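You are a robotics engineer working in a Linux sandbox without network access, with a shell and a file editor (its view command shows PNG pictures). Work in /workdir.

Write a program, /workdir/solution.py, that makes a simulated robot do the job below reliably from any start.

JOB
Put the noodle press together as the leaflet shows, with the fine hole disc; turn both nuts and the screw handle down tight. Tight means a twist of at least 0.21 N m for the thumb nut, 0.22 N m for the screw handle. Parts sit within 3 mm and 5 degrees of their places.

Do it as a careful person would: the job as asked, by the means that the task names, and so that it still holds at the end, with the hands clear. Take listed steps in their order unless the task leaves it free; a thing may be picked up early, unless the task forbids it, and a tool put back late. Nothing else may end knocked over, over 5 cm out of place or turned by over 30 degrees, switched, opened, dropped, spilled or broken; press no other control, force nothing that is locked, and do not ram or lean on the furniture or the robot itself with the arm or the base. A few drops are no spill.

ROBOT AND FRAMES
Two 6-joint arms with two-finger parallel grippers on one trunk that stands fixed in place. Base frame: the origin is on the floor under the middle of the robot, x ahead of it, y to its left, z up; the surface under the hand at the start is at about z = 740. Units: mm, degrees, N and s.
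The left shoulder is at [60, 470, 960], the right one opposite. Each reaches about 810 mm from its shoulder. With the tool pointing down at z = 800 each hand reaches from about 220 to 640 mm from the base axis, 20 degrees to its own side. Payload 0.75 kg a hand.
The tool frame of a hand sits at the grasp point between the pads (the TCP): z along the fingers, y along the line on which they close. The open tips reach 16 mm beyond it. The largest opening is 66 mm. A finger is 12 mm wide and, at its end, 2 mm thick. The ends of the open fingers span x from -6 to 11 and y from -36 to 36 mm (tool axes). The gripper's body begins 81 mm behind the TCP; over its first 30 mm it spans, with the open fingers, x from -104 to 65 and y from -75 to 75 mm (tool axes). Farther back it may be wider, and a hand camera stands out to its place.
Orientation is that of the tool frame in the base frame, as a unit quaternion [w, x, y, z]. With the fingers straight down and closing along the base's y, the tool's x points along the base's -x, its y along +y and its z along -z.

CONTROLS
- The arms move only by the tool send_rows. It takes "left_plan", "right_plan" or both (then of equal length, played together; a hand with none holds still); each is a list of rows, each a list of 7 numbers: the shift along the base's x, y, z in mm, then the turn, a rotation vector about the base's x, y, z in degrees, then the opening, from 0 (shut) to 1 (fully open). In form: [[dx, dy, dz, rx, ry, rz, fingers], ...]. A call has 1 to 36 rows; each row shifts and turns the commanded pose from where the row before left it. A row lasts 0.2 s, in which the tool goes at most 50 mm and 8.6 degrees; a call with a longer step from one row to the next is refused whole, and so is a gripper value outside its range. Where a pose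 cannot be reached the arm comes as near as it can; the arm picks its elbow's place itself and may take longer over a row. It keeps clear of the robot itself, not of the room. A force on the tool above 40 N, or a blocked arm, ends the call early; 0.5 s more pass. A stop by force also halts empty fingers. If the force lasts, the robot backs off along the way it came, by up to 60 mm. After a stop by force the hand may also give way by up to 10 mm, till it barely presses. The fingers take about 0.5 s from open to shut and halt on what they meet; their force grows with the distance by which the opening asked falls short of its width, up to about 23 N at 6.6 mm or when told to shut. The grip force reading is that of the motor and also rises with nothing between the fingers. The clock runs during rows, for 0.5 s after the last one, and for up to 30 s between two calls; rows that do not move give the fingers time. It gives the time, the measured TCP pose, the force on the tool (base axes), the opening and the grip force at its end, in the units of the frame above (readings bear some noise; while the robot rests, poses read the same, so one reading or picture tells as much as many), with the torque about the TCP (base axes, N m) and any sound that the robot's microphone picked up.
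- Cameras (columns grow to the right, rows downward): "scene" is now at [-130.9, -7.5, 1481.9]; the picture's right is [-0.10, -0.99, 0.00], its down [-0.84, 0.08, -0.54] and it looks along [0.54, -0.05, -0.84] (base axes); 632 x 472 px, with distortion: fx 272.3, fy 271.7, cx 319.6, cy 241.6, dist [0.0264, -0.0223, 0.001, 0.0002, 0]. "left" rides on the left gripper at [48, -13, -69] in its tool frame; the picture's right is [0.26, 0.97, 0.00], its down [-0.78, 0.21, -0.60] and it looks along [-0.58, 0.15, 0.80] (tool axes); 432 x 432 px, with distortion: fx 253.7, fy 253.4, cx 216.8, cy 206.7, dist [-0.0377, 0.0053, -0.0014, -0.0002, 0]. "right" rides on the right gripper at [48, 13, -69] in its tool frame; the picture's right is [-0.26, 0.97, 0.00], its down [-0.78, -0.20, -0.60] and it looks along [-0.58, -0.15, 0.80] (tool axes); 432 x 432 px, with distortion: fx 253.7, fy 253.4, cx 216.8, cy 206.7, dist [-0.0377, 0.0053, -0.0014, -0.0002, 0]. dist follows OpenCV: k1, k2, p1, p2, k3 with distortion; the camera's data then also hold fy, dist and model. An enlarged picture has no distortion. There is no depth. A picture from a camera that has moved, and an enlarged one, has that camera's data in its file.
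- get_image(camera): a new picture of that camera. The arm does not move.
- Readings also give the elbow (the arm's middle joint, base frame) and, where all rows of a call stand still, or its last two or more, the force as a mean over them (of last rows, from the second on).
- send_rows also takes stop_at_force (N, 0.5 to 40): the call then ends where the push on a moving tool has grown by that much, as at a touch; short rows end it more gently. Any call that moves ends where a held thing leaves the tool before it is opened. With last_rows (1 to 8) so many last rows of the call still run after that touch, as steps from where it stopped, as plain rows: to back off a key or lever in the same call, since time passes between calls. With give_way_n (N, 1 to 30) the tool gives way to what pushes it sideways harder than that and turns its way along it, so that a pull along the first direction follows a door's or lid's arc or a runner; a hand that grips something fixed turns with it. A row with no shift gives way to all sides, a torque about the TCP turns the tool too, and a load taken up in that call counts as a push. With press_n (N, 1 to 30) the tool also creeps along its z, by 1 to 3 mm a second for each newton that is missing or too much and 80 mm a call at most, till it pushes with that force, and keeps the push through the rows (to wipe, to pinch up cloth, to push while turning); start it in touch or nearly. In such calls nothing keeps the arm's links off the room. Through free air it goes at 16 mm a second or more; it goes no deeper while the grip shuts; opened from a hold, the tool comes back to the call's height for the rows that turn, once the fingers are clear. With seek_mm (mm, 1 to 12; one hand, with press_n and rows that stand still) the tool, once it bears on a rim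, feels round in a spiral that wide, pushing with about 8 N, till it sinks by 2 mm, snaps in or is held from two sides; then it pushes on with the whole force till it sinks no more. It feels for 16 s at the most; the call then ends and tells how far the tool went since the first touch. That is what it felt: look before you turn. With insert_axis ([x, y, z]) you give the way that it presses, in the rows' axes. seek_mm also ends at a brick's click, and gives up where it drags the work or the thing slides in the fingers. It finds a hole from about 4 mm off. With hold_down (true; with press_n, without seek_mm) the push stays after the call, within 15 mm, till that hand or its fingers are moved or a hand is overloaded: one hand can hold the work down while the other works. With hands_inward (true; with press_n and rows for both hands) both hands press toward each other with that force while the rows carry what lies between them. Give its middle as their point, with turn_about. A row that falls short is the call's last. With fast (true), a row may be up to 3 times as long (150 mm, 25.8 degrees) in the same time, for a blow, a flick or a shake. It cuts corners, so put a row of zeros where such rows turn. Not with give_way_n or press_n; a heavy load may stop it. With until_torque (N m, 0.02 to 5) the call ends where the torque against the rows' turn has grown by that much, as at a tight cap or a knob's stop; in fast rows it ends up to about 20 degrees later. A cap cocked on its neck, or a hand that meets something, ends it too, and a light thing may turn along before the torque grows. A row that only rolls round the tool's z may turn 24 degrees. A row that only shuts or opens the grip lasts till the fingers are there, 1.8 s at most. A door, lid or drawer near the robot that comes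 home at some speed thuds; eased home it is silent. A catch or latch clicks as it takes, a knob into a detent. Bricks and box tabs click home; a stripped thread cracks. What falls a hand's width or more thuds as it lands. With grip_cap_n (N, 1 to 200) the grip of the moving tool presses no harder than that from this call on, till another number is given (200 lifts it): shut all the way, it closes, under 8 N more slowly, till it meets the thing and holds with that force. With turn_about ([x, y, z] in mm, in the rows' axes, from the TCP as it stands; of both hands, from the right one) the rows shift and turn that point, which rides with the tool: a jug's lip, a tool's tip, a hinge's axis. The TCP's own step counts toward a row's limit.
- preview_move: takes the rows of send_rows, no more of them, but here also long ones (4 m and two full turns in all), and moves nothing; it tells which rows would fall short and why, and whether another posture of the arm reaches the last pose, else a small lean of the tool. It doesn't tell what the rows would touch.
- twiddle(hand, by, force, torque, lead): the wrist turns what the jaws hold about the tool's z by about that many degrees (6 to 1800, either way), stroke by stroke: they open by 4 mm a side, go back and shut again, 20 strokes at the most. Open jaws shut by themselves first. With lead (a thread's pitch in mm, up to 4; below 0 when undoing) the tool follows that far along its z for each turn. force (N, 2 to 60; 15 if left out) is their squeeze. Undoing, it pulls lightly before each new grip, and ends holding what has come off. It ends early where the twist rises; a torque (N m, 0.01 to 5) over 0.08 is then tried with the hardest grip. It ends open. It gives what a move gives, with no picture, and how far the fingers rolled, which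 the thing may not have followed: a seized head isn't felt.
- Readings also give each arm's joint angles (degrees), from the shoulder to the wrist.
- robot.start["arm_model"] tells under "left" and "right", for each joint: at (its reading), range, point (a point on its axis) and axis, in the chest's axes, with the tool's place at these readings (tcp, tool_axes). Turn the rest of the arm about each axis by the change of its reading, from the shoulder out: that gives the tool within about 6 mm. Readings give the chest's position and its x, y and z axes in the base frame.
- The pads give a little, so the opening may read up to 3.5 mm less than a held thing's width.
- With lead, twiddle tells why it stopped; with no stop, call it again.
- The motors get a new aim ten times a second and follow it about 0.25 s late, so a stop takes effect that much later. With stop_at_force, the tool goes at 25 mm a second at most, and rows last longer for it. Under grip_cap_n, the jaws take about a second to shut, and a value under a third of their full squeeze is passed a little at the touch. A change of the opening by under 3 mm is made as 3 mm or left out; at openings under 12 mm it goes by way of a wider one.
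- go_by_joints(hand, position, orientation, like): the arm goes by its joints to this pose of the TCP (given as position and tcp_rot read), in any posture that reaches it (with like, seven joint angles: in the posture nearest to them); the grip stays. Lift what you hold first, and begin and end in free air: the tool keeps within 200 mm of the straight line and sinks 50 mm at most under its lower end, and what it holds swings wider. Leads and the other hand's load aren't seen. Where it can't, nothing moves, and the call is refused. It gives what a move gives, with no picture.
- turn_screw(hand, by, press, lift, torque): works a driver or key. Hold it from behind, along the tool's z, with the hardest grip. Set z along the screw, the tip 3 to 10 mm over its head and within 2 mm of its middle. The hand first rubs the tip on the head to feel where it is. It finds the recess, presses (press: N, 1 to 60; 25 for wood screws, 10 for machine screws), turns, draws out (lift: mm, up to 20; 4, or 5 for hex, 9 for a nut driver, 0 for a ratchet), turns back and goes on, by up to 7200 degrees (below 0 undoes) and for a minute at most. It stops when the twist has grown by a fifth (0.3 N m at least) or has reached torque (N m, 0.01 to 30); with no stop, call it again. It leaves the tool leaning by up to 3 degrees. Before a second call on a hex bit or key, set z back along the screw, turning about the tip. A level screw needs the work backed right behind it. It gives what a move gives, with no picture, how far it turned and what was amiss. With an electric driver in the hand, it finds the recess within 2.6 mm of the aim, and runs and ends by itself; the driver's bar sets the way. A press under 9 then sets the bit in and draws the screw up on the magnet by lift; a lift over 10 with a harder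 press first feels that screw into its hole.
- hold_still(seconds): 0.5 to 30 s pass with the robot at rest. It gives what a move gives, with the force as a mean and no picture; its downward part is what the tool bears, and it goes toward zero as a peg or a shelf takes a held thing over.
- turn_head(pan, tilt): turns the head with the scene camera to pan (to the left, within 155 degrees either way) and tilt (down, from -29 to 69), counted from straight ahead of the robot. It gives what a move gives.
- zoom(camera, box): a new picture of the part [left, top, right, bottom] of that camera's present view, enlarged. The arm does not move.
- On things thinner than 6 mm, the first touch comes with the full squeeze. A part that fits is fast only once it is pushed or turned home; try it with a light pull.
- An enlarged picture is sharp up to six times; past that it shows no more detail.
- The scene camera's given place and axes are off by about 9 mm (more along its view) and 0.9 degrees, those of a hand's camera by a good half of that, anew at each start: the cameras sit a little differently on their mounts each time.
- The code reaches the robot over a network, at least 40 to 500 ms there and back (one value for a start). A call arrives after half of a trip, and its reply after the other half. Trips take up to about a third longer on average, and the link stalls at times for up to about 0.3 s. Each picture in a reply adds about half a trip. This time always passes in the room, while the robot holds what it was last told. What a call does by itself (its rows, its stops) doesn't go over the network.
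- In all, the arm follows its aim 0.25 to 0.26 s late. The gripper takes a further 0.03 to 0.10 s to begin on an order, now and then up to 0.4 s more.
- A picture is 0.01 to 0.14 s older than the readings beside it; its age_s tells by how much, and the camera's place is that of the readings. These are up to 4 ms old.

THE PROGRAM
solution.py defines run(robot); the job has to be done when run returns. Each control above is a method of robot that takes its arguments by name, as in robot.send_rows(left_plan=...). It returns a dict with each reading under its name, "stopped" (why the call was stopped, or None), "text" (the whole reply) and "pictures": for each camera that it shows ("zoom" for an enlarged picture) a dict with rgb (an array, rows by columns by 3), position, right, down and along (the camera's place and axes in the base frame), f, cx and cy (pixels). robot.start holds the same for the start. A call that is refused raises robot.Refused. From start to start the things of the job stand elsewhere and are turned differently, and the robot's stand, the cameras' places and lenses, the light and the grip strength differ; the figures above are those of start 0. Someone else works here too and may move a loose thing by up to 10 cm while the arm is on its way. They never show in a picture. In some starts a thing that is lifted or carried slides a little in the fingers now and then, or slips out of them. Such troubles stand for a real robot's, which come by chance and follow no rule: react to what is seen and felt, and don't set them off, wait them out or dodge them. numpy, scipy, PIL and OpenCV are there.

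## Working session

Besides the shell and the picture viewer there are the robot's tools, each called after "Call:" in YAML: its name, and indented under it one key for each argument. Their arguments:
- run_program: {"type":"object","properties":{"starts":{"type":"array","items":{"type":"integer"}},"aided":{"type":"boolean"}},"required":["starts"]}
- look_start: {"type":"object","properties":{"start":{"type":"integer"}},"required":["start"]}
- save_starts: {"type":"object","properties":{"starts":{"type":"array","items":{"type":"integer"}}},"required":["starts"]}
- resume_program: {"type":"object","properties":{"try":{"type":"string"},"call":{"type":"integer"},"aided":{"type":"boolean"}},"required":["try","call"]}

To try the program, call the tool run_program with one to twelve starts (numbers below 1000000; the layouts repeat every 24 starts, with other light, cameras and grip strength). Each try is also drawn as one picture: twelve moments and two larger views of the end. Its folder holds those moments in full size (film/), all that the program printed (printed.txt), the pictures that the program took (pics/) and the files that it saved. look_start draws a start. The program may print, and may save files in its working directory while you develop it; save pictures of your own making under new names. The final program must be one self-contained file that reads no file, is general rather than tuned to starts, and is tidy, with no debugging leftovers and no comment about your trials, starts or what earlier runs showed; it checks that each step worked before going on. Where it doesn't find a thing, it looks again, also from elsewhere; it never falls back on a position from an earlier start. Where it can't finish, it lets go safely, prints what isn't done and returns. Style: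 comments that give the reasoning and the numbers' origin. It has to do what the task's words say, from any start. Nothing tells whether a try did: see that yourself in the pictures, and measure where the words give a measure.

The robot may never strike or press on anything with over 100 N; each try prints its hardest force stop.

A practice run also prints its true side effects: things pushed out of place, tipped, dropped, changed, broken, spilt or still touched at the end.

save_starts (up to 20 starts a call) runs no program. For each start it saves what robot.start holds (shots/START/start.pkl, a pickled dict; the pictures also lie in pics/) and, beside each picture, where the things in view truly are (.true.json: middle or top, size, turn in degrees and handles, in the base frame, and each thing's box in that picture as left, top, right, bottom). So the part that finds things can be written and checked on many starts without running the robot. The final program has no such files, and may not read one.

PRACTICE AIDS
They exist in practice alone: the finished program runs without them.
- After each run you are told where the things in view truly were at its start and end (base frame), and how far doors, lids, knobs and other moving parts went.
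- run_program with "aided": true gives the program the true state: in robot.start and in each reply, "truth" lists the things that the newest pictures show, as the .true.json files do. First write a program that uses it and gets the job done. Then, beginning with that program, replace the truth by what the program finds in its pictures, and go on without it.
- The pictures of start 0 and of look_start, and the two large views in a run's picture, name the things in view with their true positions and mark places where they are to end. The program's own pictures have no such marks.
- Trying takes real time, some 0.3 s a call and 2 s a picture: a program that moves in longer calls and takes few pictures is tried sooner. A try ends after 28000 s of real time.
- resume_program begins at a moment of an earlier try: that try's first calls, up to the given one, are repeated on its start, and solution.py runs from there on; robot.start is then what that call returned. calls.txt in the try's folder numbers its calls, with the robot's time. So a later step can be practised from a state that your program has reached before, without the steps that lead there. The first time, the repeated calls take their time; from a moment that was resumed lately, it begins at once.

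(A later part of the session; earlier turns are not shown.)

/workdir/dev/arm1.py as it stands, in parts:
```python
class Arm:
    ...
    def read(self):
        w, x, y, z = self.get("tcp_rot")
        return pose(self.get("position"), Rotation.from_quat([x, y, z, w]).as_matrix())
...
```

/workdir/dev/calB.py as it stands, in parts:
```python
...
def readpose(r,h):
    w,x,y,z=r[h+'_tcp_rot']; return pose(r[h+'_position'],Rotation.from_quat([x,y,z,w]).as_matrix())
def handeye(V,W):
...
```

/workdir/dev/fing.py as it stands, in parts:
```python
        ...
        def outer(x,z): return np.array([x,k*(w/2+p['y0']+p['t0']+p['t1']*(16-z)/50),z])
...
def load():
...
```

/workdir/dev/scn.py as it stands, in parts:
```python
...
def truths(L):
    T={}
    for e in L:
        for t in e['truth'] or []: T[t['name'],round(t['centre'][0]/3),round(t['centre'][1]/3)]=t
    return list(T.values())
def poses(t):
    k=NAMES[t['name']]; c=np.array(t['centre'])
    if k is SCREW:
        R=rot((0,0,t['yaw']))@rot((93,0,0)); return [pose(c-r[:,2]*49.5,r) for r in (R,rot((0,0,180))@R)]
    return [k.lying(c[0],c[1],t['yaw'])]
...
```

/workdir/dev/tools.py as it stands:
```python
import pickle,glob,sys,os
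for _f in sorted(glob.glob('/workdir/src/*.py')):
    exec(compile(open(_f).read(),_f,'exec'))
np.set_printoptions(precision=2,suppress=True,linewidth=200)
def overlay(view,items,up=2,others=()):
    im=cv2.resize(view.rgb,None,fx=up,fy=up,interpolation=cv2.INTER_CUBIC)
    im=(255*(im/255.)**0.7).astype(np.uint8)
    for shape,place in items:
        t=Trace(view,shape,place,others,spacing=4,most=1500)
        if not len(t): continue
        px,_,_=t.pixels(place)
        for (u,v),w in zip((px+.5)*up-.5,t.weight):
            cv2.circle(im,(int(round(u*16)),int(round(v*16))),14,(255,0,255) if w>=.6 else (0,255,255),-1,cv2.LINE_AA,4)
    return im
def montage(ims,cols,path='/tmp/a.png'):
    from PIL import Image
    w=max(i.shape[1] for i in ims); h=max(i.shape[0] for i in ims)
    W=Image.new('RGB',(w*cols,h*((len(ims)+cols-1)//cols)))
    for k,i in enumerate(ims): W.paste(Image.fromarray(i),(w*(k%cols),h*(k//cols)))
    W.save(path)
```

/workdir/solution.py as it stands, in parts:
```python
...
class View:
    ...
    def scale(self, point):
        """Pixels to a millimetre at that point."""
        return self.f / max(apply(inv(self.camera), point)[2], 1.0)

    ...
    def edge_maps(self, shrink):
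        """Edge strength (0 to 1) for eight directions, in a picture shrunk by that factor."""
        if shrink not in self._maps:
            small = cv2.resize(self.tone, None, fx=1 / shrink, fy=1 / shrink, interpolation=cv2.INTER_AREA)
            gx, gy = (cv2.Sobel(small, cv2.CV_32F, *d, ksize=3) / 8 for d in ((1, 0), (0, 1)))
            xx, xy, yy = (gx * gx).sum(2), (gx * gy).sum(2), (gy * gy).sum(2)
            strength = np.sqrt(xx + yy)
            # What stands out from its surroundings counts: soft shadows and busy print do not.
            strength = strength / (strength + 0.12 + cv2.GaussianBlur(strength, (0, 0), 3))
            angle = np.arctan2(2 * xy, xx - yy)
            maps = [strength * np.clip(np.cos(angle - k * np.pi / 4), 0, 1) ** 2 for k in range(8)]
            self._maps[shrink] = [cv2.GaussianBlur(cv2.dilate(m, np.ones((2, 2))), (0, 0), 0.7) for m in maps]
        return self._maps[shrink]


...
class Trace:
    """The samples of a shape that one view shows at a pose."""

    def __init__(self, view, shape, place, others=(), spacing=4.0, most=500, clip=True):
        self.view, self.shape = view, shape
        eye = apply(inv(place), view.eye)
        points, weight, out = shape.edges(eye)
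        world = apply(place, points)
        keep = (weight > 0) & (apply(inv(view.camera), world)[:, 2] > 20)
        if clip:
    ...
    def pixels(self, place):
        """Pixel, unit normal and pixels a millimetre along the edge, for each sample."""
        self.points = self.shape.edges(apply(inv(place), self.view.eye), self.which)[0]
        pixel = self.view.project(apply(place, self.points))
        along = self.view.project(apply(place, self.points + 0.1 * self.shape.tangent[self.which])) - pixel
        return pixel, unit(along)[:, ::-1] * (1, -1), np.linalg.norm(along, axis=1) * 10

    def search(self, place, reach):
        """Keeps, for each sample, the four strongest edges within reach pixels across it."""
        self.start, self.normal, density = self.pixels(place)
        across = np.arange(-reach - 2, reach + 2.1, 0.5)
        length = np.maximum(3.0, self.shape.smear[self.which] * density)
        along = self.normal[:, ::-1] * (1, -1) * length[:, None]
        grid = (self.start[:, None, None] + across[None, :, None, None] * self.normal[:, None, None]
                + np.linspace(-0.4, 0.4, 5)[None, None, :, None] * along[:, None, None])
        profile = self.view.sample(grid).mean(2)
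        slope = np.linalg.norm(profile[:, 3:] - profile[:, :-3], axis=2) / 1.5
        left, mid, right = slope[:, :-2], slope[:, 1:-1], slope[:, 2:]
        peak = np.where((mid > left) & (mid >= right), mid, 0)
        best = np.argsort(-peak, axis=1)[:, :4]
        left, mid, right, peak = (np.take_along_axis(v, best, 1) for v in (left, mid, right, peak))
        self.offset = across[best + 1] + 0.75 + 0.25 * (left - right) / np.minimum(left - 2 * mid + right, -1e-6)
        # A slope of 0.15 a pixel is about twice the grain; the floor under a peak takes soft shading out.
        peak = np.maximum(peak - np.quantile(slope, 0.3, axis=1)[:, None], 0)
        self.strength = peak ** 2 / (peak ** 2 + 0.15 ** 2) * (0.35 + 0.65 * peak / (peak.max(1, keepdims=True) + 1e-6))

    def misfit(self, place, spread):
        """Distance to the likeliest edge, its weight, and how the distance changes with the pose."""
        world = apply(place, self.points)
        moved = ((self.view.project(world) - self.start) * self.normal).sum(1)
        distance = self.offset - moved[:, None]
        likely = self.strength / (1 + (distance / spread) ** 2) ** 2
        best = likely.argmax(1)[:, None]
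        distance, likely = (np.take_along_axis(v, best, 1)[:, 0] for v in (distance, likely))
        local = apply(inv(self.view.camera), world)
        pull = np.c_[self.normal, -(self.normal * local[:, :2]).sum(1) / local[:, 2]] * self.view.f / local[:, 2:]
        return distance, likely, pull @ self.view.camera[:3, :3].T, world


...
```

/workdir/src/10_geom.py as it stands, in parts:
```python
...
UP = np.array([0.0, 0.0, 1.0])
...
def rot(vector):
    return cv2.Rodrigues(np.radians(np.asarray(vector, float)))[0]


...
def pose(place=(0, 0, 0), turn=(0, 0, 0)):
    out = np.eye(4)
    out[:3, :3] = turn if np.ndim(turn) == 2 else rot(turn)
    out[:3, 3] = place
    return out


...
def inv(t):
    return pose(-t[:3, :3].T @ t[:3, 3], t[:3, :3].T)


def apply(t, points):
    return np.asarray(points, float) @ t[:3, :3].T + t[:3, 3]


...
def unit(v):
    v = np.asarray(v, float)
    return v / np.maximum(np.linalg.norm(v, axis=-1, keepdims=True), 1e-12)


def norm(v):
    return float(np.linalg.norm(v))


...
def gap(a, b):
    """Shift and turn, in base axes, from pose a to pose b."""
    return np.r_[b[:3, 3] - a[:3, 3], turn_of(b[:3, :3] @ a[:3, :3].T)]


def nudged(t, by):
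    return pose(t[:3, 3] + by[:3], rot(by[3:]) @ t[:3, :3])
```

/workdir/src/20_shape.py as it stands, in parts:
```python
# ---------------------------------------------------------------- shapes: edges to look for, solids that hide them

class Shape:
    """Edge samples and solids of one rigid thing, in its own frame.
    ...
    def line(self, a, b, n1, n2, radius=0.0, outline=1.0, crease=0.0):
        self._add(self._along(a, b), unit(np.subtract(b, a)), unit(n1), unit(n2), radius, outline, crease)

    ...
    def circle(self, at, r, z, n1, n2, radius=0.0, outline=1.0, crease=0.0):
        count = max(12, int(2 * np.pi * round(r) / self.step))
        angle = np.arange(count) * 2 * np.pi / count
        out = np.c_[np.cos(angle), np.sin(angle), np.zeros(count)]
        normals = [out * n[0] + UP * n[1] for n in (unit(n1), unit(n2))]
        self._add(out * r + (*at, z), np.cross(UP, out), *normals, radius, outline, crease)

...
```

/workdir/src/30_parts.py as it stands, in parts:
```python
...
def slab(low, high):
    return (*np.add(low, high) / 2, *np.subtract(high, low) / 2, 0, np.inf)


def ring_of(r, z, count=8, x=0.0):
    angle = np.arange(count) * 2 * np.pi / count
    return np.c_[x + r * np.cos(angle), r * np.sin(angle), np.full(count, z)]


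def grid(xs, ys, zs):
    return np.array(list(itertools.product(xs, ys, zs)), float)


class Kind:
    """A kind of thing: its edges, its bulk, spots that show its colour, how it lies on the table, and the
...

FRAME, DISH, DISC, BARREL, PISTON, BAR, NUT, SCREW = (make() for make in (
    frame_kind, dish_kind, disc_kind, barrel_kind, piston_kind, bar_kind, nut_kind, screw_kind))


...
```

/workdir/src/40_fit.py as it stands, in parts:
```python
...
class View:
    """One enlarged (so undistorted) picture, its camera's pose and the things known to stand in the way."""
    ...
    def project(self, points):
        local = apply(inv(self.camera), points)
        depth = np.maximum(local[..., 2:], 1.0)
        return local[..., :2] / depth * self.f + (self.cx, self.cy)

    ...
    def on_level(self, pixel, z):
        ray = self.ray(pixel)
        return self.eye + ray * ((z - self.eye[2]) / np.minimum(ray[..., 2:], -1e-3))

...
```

View /tmp/a.png

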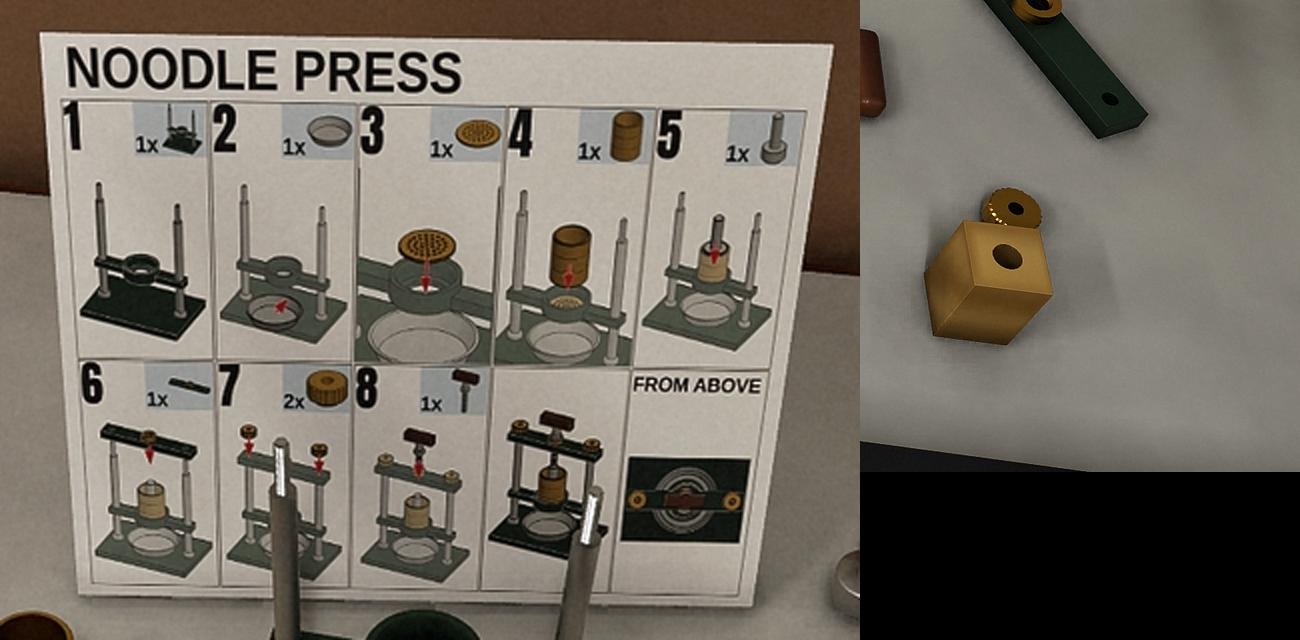

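```bash
cd /workdir && cat > /tmp/v.py <<'E'
exec(open('/workdir/dev/tools.py').read())
S=pickle.load(open('dev/scn.pkl','rb'))
H=cv2.getPerspectiveTransform(np.float32([(77,595),(753,606),(833,44),(41,32)]),np.float32([(-210,0),(210,0),(210,1),(-210,1)]))
print(cv2.perspectiveTransform(np.float32([[(62,100),(806,110),(78,359),(772,368),(90,586),(742,593),(208,102),(357,104),(507,106),(657,108),(628,457),(750,461),(740,543),(620,541)]]),H)[0].tolist())
L2=pickle.load(open('runs/011_start32/log.pkl','rb')); e2=[e for e in L2 if e['tag']=='tile']; v=View(e2[4]['pic'],S[32][0])
print(v.on_level(np.array([(64,273),(73,335),(146,345.)]),740))
for h in(60,66,70,76): print(h,v.on_level(np.array([(103,222),(114,286),(193,294),(182,222.),(133,256),(162,257)]),740+h)[:,:2].ravel())
# table outline
for st in range(24,36):
    L=pickle.load(open(f'runs/011_start{st}/log.pkl','rb')); v=View([e for e in L if e['tag']=='full'][0]['pic'],S[st][0])
    xs=np.arange(150,1100,3.); ys=np.arange(-1000,1000,3.)
    G=np.stack(np.meshgrid(xs,ys,indexing='ij'),-1); G=np.concatenate([G,np.full(G.shape[:2]+(1,),740.)],-1)
    im=cv2.remap(v.rgb,v.project(G).astype(np.float32),None,cv2.INTER_LINEAR).astype(float)+1
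    w=np.median(im[50:150,200:460].reshape(-1,3),0); n=im/w
    m=(n[...,1]>.55)&(abs(n[...,0]/n[...,1]-1)<.1)&(abs(n[...,2]/n[...,1]-1)<.13)
    f=[xs[np.argmax(m[:,j-10:j+10].mean(1)>.6)] for j in (230,333,430)]
    r=m[60:90].mean(0)>.5
    print(st,f,ys[r][[0,-1]])
E
python3 /tmp/v.py
```

```text
[[-200.9885711669922, 0.8954375386238098], [200.53494262695312, 0.8975928425788879], [-200.65174865722656, 0.45857948064804077], [201.41285705566406, 0.46213704347610474], [-201.5692596435547, 0.01913180574774742], [202.07586669921875, 0.026564884930849075], [-122.07852935791016, 0.8958019614219666], [-41.604740142822266, 0.8962381482124329], [39.34856033325195, 0.8966980576515198], [120.2409896850586, 0.897157609462738], [123.34750366210938, 0.2926686406135559], [195.9842529296875, 0.28875887393951416], [196.65589904785156, 0.1281547099351883], [123.57179260253906, 0.12827956676483154]]
[[ 329.67 -310.76  740.  ]
 [ 290.47 -310.45  740.  ]
 [ 290.03 -349.69  740.  ]]
60 [ 327.76 -309.74  288.77 -309.58  289.87 -349.71  333.89 -352.01  308.59 -322.37  310.18 -337.53]
66 [ 323.77 -306.91  285.12 -306.76  286.22 -346.54  329.85 -348.81  304.78 -319.43  306.35 -334.46]
70 [ 321.12 -305.03  282.7  -304.87  283.78 -344.42  327.16 -346.69  302.23 -317.48  303.8  -332.42]
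76 [ 317.14 -302.2   279.05 -302.05  280.13 -341.25  323.13 -343.49  298.42 -314.54  299.97 -329.35]
24 [np.float64(225.0), np.float64(225.0), np.float64(225.0)] [-739.  638.]
25 [np.float64(276.0), np.float64(276.0), np.float64(276.0)] [-685.  689.]
26 [np.float64(327.0), np.float64(324.0), np.float64(327.0)] [-637.  740.]
27 [np.float64(276.0), np.float64(276.0), np.float64(276.0)] [-688.  689.]
28 [np.float64(225.0), np.float64(225.0), np.float64(225.0)] [-838.  539.]
29 [np.float64(276.0), np.float64(276.0), np.float64(273.0)] [-487.  890.]
30 [np.float64(276.0), np.float64(276.0), np.float64(276.0)] [-889.  488.]
31 [np.float64(225.0), np.float64(225.0), np.float64(225.0)] [-736.  638.]
32 [np.float64(225.0), np.float64(225.0), np.float64(225.0)] [-685.  689.]
33 [np.float64(276.0), np.float64(276.0), np.float64(276.0)] [-688.  689.]
34 [np.float64(276.0), np.float64(276.0), np.float64(276.0)] [-688.  689.]
35 [np.float64(225.0), np.float64(225.0), np.float64(225.0)] [-538.  839.]
```

```bash
cd /workdir
cp src/40_fit.py dev/old_40_fit.py
python3 - <<'E'
s=open('src/10_geom.py').read()
s=s.replace('''# ---------------------------------------------------------------- shapes: edges to look for, solids that hide them
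''','') if False else s
s=s.replace('''def nudged(t, by):
    return pose(t[:3, 3] + by[:3], rot(by[3:]) @ t[:3, :3])
''','''def nudged(t, by):
    return pose(t[:3, 3] + by[:3], rot(by[3:]) @ t[:3, :3])


def lever(arm):
    """Takes a small shift and turn about one point to the same about a point that lies arm farther."""
    out = np.eye(6)
    out[:3, 3:] = np.radians(np.cross(np.eye(3), arm)).T
    return out


def both_turned(t):
    return np.kron(np.eye(2), t[:3, :3])
''')
open('src/10_geom.py','w').write(s)

s=open('src/20_shape.py').read()
s=s.rstrip('\n')+'''


class Balls:
    """A rough outline of an arm, for what it hides."""

    def __init__(self, balls):
        self.balls, self.middle = balls, balls[:, :3].mean(0)
        self.size = 2 * (np.linalg.norm(balls[:, :3] - self.middle, axis=1) + balls[:, 3]).max()

    def hides(self, points, eye):
        ray, centres = points - eye, self.balls[:, :3] - eye
        along = unit(ray) @ centres.T
        within = (centres ** 2).sum(1) - along ** 2 < self.balls[:, 3] ** 2
        return (within & (along > 0) & (along < np.linalg.norm(ray, axis=1)[:, None])).any(1)


'''
open('src/20_shape.py','w').write(s)

s=open('src/30_parts.py').read()
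s=s.replace('''FRAME, DISH, DISC, BARREL, PISTON, BAR, NUT, SCREW = (make() for make in (
    frame_kind, dish_kind, disc_kind, barrel_kind, piston_kind, bar_kind, nut_kind, screw_kind))
''','''def block_kind():
    s = Shape()
    s.box((-20, -20, 0), (20, 20, 58), 0.3, top=0.4, sides=0.3)
    s.circle((0, 0), 7.5, 58, (0, 1), (-1, 0), 0, 1, 1)
    return Kind("block", s, [slab((-20, -20, 0), (20, 20, 58))],
                {"brass": np.r_[ring_of(15, 58), ring_of(15, 12)]}, 90)


def leaflet_kind():
    """The leaning board, in its own plane: its rim, the printed grid and the dark view from above."""
    s = Shape(4.0)
    s.box((-210, 0, -2), (210, 302, 0), top=1.0)
    lines = [((x, 7), (x, 271)) for x in np.linspace(-201, 201, 6)] + [((-201, y), (201, y)) for y in (7, 139, 271)]
    patch = [(123.4, 38.7), (196.3, 38.7), (196.3, 87.8), (123.4, 87.8)]
    for weight, edges in ((0.4, lines), (1.0, zip(patch, patch[1:] + patch[:1]))):
        for a, b in edges:
            s.line((*a, 0), (*b, 0), UP, UP, 0, 0, weight)
    return Kind("leaflet", s, [slab((-210, 0, -25), (210, 302, 0))], {"green": grid((130, 142, 178, 190), (44, 82), (0,))},
                360, pose((0, -94, 1), (61, 0, 0)))


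FRAME, DISH, DISC, BARREL, PISTON, BAR, NUT, SCREW, BLOCK, LEAFLET = (make() for make in (
    frame_kind, dish_kind, disc_kind, barrel_kind, piston_kind, bar_kind, nut_kind, screw_kind, block_kind,
    leaflet_kind))
''')
open('src/30_parts.py','w').write(s)
E
cat > src/40_fit.py <<'E'
# ---------------------------------------------------------------- fitting shapes to pictures

def camera_pose(picture):
    axes = np.array([picture["right"], picture["down"], picture["along"]], float).T
    return pose(picture["position"], Rotation.from_matrix(axes).as_matrix())


class View:
    """One picture and the camera that took it."""

    def __init__(self, picture, camera):
        self.rgb = np.ascontiguousarray(picture["rgb"])
        self.f, self.cx, self.cy = picture["f"], picture["cx"], picture["cy"]
        self.camera, self.place = camera, camera.place
        self.height, self.width = self.rgb.shape[:2]
        # The root lifts the contrast in the dark green parts to that of the bright ones.
        self.tone = cv2.GaussianBlur(np.sqrt(self.rgb.astype(np.float32) + 6), (0, 0), 0.7)
        self._maps = {}

    @property
    def eye(self):
        return self.place[:3, 3]

    def local(self, points):
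        return (np.asarray(points, float) - self.eye) @ self.place[:3, :3]

    def project(self, points):
        local = self.local(points)
        return local[..., :2] / np.maximum(local[..., 2:], 1.0) * self.f + (self.cx, self.cy)

    def rates(self, points, about):
        """How the points' pixels change with a shift, and with a turn about the given point (n x 2 x 6)."""
        local = self.local(points)
        flat = np.concatenate([np.tile(np.eye(2), (len(local), 1, 1)), -(local[:, :2] / local[:, 2:])[..., None]], 2)
        shift = flat @ self.place[:3, :3].T * (self.f / local[:, 2])[:, None, None]
        return np.concatenate([shift, np.radians(np.cross((points - about)[:, None], shift))], 2)

    def scale(self, point):
        """Pixels to a millimetre at that point."""
        return self.f / max(self.local(point)[2], 1.0)

    def inside(self, pixel, margin=3):
        return ((pixel > margin) & (pixel < (self.width - 1 - margin, self.height - 1 - margin))).all(-1)

    def sample(self, pixel, image=None):
        pixel = np.asarray(pixel, np.float32)
        flat = pixel.reshape(len(pixel), -1, 2)
        out = cv2.remap(self.tone if image is None else image, flat, None, cv2.INTER_LINEAR,
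                        borderMode=cv2.BORDER_REPLICATE)
        return out.reshape(*pixel.shape[:-1], -1)

    def edge_maps(self, shrink):
        """Edge strength (0 to 1) for eight directions, in a picture shrunk by that factor."""
        if shrink not in self._maps:
            small = cv2.resize(self.tone, None, fx=1 / shrink, fy=1 / shrink, interpolation=cv2.INTER_AREA)
            gx, gy = (cv2.Sobel(small, cv2.CV_32F, *d, ksize=3) / 8 for d in ((1, 0), (0, 1)))
            xx, xy, yy = (gx * gx).sum(2), (gx * gy).sum(2), (gy * gy).sum(2)
            strength = np.sqrt(xx + yy)
            # What stands out from its surroundings counts: soft shadows and busy print do not.
            strength = strength / (strength + 0.12 + cv2.GaussianBlur(strength, (0, 0), 3))
            angle = np.arctan2(2 * xy, xx - yy)
            maps = [strength * np.clip(np.cos(angle - k * np.pi / 4), 0, 1) ** 2 for k in range(8)]
            self._maps[shrink] = np.array([cv2.GaussianBlur(cv2.dilate(m, np.ones((3, 3))) + m, (0, 0), 0.6) / 2
                                           for m in maps])
        return self._maps[shrink]


def hidden(points, eye, blockers):
    """Which points lie behind any of the blockers, each a shape and its pose."""
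    out = np.zeros(len(points), bool)
    rays = unit(points - eye)
    for shape, place in blockers:
        centre = apply(place, shape.middle) - eye
        near = ~out & (np.linalg.norm(np.cross(rays, centre), axis=1) < shape.size / 2 + 30)
        if near.any():
            back = inv(place)
            out[near] = shape.hides(apply(back, points[near]), apply(back, eye))
    return out


class Trace:
    """The samples of a shape that one view shows at a pose."""

    def __init__(self, view, shape, place, blockers=(), spacing=4.0, most=500):
        self.view, self.shape = view, shape
        eye = apply(inv(place), view.eye)
        points, weight, out = shape.edges(eye)
        world = apply(place, points)
        which = np.flatnonzero((weight > 0) & (view.local(world)[:, 2] > 20) & view.inside(view.project(world)))
        stride = max(1.0, spacing / (shape.step * view.scale(apply(place, shape.middle))), len(which) / most / 1.5)
        which = which[np.arange(0, len(which) - 0.5, stride).astype(int)]
        lifted = points[which] + 0.35 * out[which]
        seen = ~shape.hides(lifted, eye)
        seen[seen] = ~hidden(apply(place, lifted[seen]), view.eye, blockers)
        self.which, self.weight = which[seen], weight[which[seen]]
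        self.points = points[self.which]

    def __len__(self):
        return len(self.which)

    def pixels(self, place):
        """Pixel, unit normal and pixels a millimetre along the edge, for each sample."""
        pixel = self.view.project(apply(place, self.points))
        along = self.view.project(apply(place, self.points + 0.1 * self.shape.tangent[self.which])) - pixel
        return pixel, unit(along)[:, ::-1] * (1, -1), np.linalg.norm(along, axis=1) * 10

    def directions(self, place):
        """Which of the eight edge maps each sample belongs to."""
        normal = self.pixels(place)[1]
        return np.round(np.arctan2(normal[:, 1], normal[:, 0]) * 8 / np.pi).astype(int) % 8

    def search(self, place, reach):
        """Keeps, for each sample, the four strongest edges within reach pixels across it."""
        self.start, self.normal, density = self.pixels(place)
        across = np.arange(-reach - 2, reach + 2.1, 0.5)
        length = np.maximum(3.0, self.shape.smear[self.which] * density)
        along = self.normal[:, ::-1] * (1, -1) * length[:, None]
        spots = (self.start[:, None, None] + across[None, :, None, None] * self.normal[:, None, None]
                 + np.linspace(-0.4, 0.4, 5)[None, None, :, None] * along[:, None, None])
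        profile = self.view.sample(spots).mean(2)
        slope = np.linalg.norm(profile[:, 3:] - profile[:, :-3], axis=2) / 1.5
        left, mid, right = slope[:, :-2], slope[:, 1:-1], slope[:, 2:]
        peak = np.where((mid > left) & (mid >= right), mid, 0)
        best = np.argsort(-peak, axis=1)[:, :4]
        left, mid, right, peak = (np.take_along_axis(v, best, 1) for v in (left, mid, right, peak))
        self.offset = across[best + 1] + 0.75 + 0.25 * (left - right) / np.minimum(left - 2 * mid + right, -1e-6)
        # A slope of 0.15 a pixel is about twice the grain; the floor under a peak takes soft shading out.
        peak = np.maximum(peak - np.quantile(slope, 0.3, axis=1)[:, None], 0)
        self.strength = peak ** 2 / (peak ** 2 + 0.15 ** 2) * (0.35 + 0.65 * peak / (peak.max(1, keepdims=True) + 1e-6))

    def misfit(self, place, spread):
        """Distance to the likeliest edge, its weight, and how the distance changes with the pose."""
        world = apply(place, self.points)
        moved = ((self.view.project(world) - self.start) * self.normal).sum(1)
        distance = self.offset - moved[:, None]
        likely = self.strength / (1 + (distance / spread) ** 2) ** 2
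        best = likely.argmax(1)[:, None]
        distance, likely = (np.take_along_axis(v, best, 1)[:, 0] for v in (distance, likely))
        return distance, likely, (self.normal[:, None] @ self.view.rates(world, place[:3, 3]))[:, 0]


class Fit:
    """A fitted pose and its covariance. score is the share of the expected edges that were found, count
    their number, and surprise the squared distance from where it was expected, in standard deviations."""

    def __init__(self, place, spread, score=0.0, count=0, surprise=0.0):
        self.place, self.spread, self.score, self.count, self.surprise = place, spread, score, count, surprise

    @property
    def merit(self):
        return self.score * self.count / (self.count + 8) - 0.003 * self.surprise


def refine(view, shape, place, prior, spread, blockers, reach):
    """Moves a shape from place till its edges lie on the picture's, held to prior by the covariance spread."""
    stiffness = np.linalg.inv(spread)
    for reach in [r for r in (14, 9, 5, 3) if r <= reach] + [2, 2]:
        trace = Trace(view, shape, place, blockers)
        if len(trace) < 6:
            return Fit(prior, spread)
        trace.search(place, reach)
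        for width in np.geomspace(0.8 * reach, max(0.8, reach / 3), 4):
            distance, likely, rates = trace.misfit(place, width)
            # Neighbouring samples share their errors, so each counts as good to two pixels only.
            weight = trace.weight * likely / max(2.0, width) ** 2
            info = stiffness + rates.T @ (rates * weight[:, None])
            place = nudged(place, np.linalg.solve(info, stiffness @ gap(place, prior) + rates.T @ (weight * distance)))
    away = gap(prior, place)
    score = np.average(np.minimum(1, 2 * likely), weights=trace.weight)
    return Fit(place, np.linalg.inv(info), score, len(trace), away @ stiffness @ away)


def slide(view, shape, place, blockers, reach):
    """Slides the shape's edges over the picture by up to reach pixels; gives the best scores and shifts."""
    shrink = int(np.clip(round(shape.size * view.scale(apply(place, shape.middle)) / 130), 1, 3))
    trace = Trace(view, shape, place, blockers, spacing=3 * shrink, most=160)
    if len(trace) < 6:
        return []
    span = int(min(reach, view.width / 2) / shrink) + 1
    maps = np.pad(view.edge_maps(shrink), ((0, 0), (span, span + 1), (span, span + 1)), constant_values=0.12)
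    total = np.zeros((2 * span + 1,) * 2, np.float32)
    corners = ((trace.pixels(place)[0] + 0.5) / shrink).astype(int)
    for (u, v), direction, weight in zip(corners, trace.directions(place), trace.weight / trace.weight.sum()):
        total += weight * maps[direction, v:v + 2 * span + 1, u:u + 2 * span + 1]
    peaks = sorted(np.argwhere(total == cv2.dilate(total, np.ones((5, 5)))), key=lambda p: -total[p[0], p[1]])
    return [(total[v, u], (np.array([u, v]) - span) * shrink) for v, u in peaks[:4]]


def locate(view, shape, prior, spread, blockers):
    """The best fit of a shape that is expected at prior, with that covariance."""
    trace = Trace(view, shape, prior, blockers, most=60)
    if len(trace) < 6:
        return Fit(prior, spread)
    rates = view.rates(apply(prior, trace.points), prior[:3, 3])
    mean, root = rates.mean(0), np.linalg.cholesky(spread)
    scatter = mean @ spread @ mean.T + np.eye(2)
    gain = spread @ mean.T @ np.linalg.inv(scatter)
    # Sliding covers the shift in the picture; the greatest change of the outline beyond that needs its own starts.
    _, bends, ways = np.linalg.svd((rates - mean).reshape(-1, 6) @ root / np.sqrt(len(rates)), full_matrices=False)
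    starts = []
    for times in (0, -1.6, 1.6) if bends[0] > 3 else (0,):
        place = nudged(prior, times * root @ ways[0])
        for score, shift in slide(view, shape, place, blockers, 4 * np.sqrt(np.trace(scatter)) + 2):
            unlikely = shift @ np.linalg.solve(scatter, shift) + times ** 2
            starts.append((score - 0.002 * unlikely, nudged(place, gain @ shift)))
    starts.sort(key=lambda start: -start[0])
    fits = [refine(view, shape, place, prior, spread, blockers, 5 + 2 * bends[0])
            for place in [prior] + [place for _, place in starts[:3]]]
    return max(fits, key=lambda fit: fit.merit)


E
cat > src/55_belief.py <<'E'
# ---------------------------------------------------------------- what is believed, and how surely

class Belief:
    """One Kalman filter over the poses of all things, the cameras' mounts and the arms' errors.

    The readings are some degrees off, so only pictures tie a hand to a part. Every fit of a shape in a picture
    measures the pose between a camera and a thing, and corrects all that has a share in that pose.
    """

    def __init__(self):
        self.nodes, self.spread = [], np.zeros((0, 0))

    def add(self, node, size):
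        self.nodes.append(node)
        self.spread = np.pad(self.spread, (0, size))
        return slice(len(self.spread) - size, len(self.spread))

    def rates(self, node, point):
        """How a node's pose, taken about that point, changes with the whole state."""
        out = np.zeros((6, len(self.spread)))
        while node is not None:
            out[:, node.slots] = lever(point - node.place[:3, 3]) @ node.rates()
            node = node.parent
        return out

    def between(self, node, other):
        """The same for the pose of one node as seen from another, and the covariance of that pose."""
        point = node.place[:3, 3]
        rates = self.rates(node, point) - self.rates(other, point)
        return rates, rates @ self.spread @ rates.T

    def expect(self, node, camera):
        """As between, plus what a fit errs by of itself: 0.1 mm, and 0.3 % of the distance along the sight line."""
        rates, spread = self.between(node, camera)
        sight = node.place[:3, 3] - camera.place[:3, 3]
        spread += np.diag(np.square([0.1] * 3 + [0.05] * 3))
        spread[:3, :3] += np.outer(sight, sight) * 0.003 ** 2
        return rates, spread

    def take(self, node, camera, fit):
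        rates, spread = self.expect(node, camera)
        gain = self.spread @ rates.T @ np.linalg.inv(spread)
        change = gain @ gap(node.place, fit.place)
        self.spread -= gain @ (spread - fit.spread) @ gain.T
        self.spread = (self.spread + self.spread.T) / 2
        for each in self.nodes:
            each.correct(change[each.slots])


class Node:
    """A pose that is being estimated, relative to its parent (None for the room)."""

    def __init__(self, belief, parent, place, sigma):
        self.belief, self.slots = belief, belief.add(self, len(sigma))
        self.put(parent, place, sigma)

    @property
    def place(self):
        return self.local if self.parent is None else self.parent.place @ self.local

    def rates(self):
        return np.eye(6) if self.parent is None else both_turned(self.parent.place)

    def correct(self, by):
        self.local = nudged(self.local, by)

    def put(self, parent, place, sigma, about=None):
        """Starts afresh at this pose in the room, from now on going with that parent."""
        self.parent, self.local = parent, place if parent is None else inv(parent.place) @ place
        self.belief.spread[self.slots] = self.belief.spread[:, self.slots] = 0
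        self.loosen(sigma, about)

    def loosen(self, sigma, about=None):
        """Allows for a move of that size, along and round the axes of about (by default upright, at the node)."""
        about = pose(self.place[:3, 3]) if about is None else about
        rates = self.rates().T @ lever(self.place[:3, 3] - about[:3, 3]) @ both_turned(about)
        self.belief.spread[self.slots, self.slots] += rates @ np.diag(np.square(sigma)) @ rates.T


def flat(shift, turn=0.0):
    """The spread of something that stands on a level top."""
    return [shift, shift, 0.1, 0.1, 0.1, turn]


class Thing(Node):
    def __init__(self, belief, kind, place, sigma):
        self.kind, self.shape = kind, kind.shape
        super().__init__(belief, None, place, sigma)

    @property
    def outline(self):
        return apply(self.place, self.kind.balls[:, :3])

    @property
    def middle(self):
        return apply(self.place, self.shape.middle)


class Camera(Node):
    def __init__(self, rig, name, arm, sigma):
        self.rig, self.name, self.arm = rig, name, arm
        picture = rig.last["pictures"][name]
        self.told = camera_pose(picture)
        if arm:
            self.told = inv(arm.read) @ self.told
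        super().__init__(rig.belief, arm, arm.place @ self.told if arm else self.told, sigma)
        self.whole, self.white = View(picture, self), None

    def sees(self, points, tool=None):
        """The points' pixels, and which of them are in the picture (with the tool there, if given)."""
        self.whole.place = self.place if tool is None else tool @ self.local
        pixel = self.whole.project(points)
        return pixel, self.whole.inside(pixel, 6) & (self.whole.local(points)[:, 2] > 30)

    def shoot(self, points=None, margin=0.0):
        """A picture, enlarged (which also undistorts it) to show the points with so many mm round them."""
        size = np.array([self.whole.width, self.whole.height], float)
        middle, half = size / 2, size / 2
        if points is not None:
            pixel, shown = self.sees(points)
            if shown.any():
                border = margin * self.whole.scale(points[shown].mean(0)) + 5
                low, high = (pixel.min(0) - border).clip(0, size), (pixel.max(0) + border).clip(0, size)
                half = size / 2 * np.clip(((high - low) / size).max(), 1 / 6, 1)  # sharp up to six times
                middle = ((low + high) / 2).clip(half, size - half)
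        box = [float(v) for v in (*(middle - half), *(middle + half))]
        picture = self.rig.robot.zoom(camera=self.name, box=box)["pictures"]["zoom"]
        if self.arm:
            # The arm creeps; the picture tells the reading of its own moment.
            self.arm.note(camera_pose(picture) @ inv(self.told))
        return View(picture, self)


E
```

```text
(no output)
```

```bash
cd /workdir && ls -la . src dev runs | head -120
```

```text
.:
total 76
drwxr-xr-x  9 agent agent  4096 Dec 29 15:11 .
drwxr-xr-x 22 root  root   4096 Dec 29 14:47 ..
drwxr-xr-x  2 agent agent  4096 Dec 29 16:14 dev
drwxr-xr-x  2 agent agent  4096 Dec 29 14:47 pics
drwxr-xr-x 37 agent agent  4096 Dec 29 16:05 runs
drwxr-xr-x 14 agent agent  4096 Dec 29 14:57 shots
-rw-r--r--  1 agent agent 36387 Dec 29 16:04 solution.py
drwxr-xr-x  2 agent agent  4096 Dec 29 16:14 src
drwxr-xr-x  3 agent agent  4096 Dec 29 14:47 start0
drwxr-xr-x  2 agent agent  4096 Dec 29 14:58 tools

dev:
total 108
drwxr-xr-x 2 agent agent  4096 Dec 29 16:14 .
drwxr-xr-x 9 agent agent  4096 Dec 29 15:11 ..
-rw-r--r-- 1 agent agent  3263 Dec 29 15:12 arm1.py
-rw-r--r-- 1 agent agent  1853 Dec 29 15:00 base0.py
-rw-r--r-- 1 agent agent  1889 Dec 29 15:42 calB.py
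-rw-r--r-- 1 agent agent  1704 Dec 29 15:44 calB2.py
-rw-r--r-- 1 agent agent  6061 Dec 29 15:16 dims.py
-rw-r--r-- 1 agent agent  2670 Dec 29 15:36 expB.py
-rw-r--r-- 1 agent agent  1710 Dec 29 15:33 fing.py
-rw-r--r-- 1 agent agent  2081 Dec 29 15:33 fing2.py
-rw-r--r-- 1 agent agent 10502 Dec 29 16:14 old_40_fit.py
-rw-r--r-- 1 agent agent 41172 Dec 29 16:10 scn.pkl
-rw-r--r-- 1 agent agent  2650 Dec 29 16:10 scn.py
-rw-r--r-- 1 agent agent   978 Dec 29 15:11 tools.py

runs:
total 148
drwxr-xr-x 37 agent agent 4096 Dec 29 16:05 .
drwxr-xr-x  9 agent agent 4096 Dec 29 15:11 ..
drwxr-xr-x  4 agent agent 4096 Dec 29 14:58 002_start4
drwxr-xr-x  4 agent agent 4096 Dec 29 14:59 003_start4
drwxr-xr-x  4 agent agent 4096 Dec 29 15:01 004_start4
drwxr-xr-x  4 agent agent 4096 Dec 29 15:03 005_start0
drwxr-xr-x  4 agent agent 4096 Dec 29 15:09 006_start1
drwxr-xr-x  4 agent agent 4096 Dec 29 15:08 006_start7
drwxr-xr-x  4 agent agent 4096 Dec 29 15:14 007_start1
drwxr-xr-x  4 agent agent 4096 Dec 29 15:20 008_start0
drwxr-xr-x  4 agent agent 4096 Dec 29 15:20 008_start1
drwxr-xr-x  4 agent agent 4096 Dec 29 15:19 008_start10
drwxr-xr-x  4 agent agent 4096 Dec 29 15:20 008_start11
drwxr-xr-x  4 agent agent 4096 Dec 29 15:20 008_start2
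drwxr-xr-x  4 agent agent 4096 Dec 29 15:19 008_start3
drwxr-xr-x  4 agent agent 4096 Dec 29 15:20 008_start4
drwxr-xr-x  4 agent agent 4096 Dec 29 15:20 008_start5
drwxr-xr-x  4 agent agent 4096 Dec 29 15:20 008_start6
drwxr-xr-x  4 agent agent 4096 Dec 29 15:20 008_start7
drwxr-xr-x  4 agent agent 4096 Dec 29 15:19 008_start8
drwxr-xr-x  4 agent agent 4096 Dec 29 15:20 008_start9
drwxr-xr-x  4 agent agent 4096 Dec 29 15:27 009_start0
drwxr-xr-x  4 agent agent 4096 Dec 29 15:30 010_start0
drwxr-xr-x  4 agent agent 4096 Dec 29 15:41 011_start24
drwxr-xr-x  4 agent agent 4096 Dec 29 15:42 011_start25
drwxr-xr-x  4 agent agent 4096 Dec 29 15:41 011_start26
drwxr-xr-x  4 agent agent 4096 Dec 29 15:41 011_start27
drwxr-xr-x  4 agent agent 4096 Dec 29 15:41 011_start28
drwxr-xr-x  4 agent agent 4096 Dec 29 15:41 011_start29
drwxr-xr-x  4 agent agent 4096 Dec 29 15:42 011_start30
drwxr-xr-x  4 agent agent 4096 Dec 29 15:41 011_start31
drwxr-xr-x  4 agent agent 4096 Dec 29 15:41 011_start32
drwxr-xr-x  4 agent agent 4096 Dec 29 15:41 011_start33
drwxr-xr-x  4 agent agent 4096 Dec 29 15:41 011_start34
drwxr-xr-x  4 agent agent 4096 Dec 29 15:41 011_start35
drwxr-xr-x  4 agent agent 4096 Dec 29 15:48 012_start0
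drwxr-xr-x  4 agent agent 4096 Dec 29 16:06 013_start0

src:
total 60
drwxr-xr-x 2 agent agent  4096 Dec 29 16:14 .
drwxr-xr-x 9 agent agent  4096 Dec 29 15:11 ..
-rw-r--r-- 1 agent agent  2157 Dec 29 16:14 10_geom.py
-rw-r--r-- 1 agent agent  7585 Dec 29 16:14 20_shape.py
-rw-r--r-- 1 agent agent  9506 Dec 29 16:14 30_parts.py
-rw-r--r-- 1 agent agent 11447 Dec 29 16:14 40_fit.py
-rw-r--r-- 1 agent agent  2334 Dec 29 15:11 50_kin.py
-rw-r--r-- 1 agent agent  5828 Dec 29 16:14 55_belief.py
-rw-r--r-- 1 agent agent  2188 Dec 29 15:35 60_room.py
```

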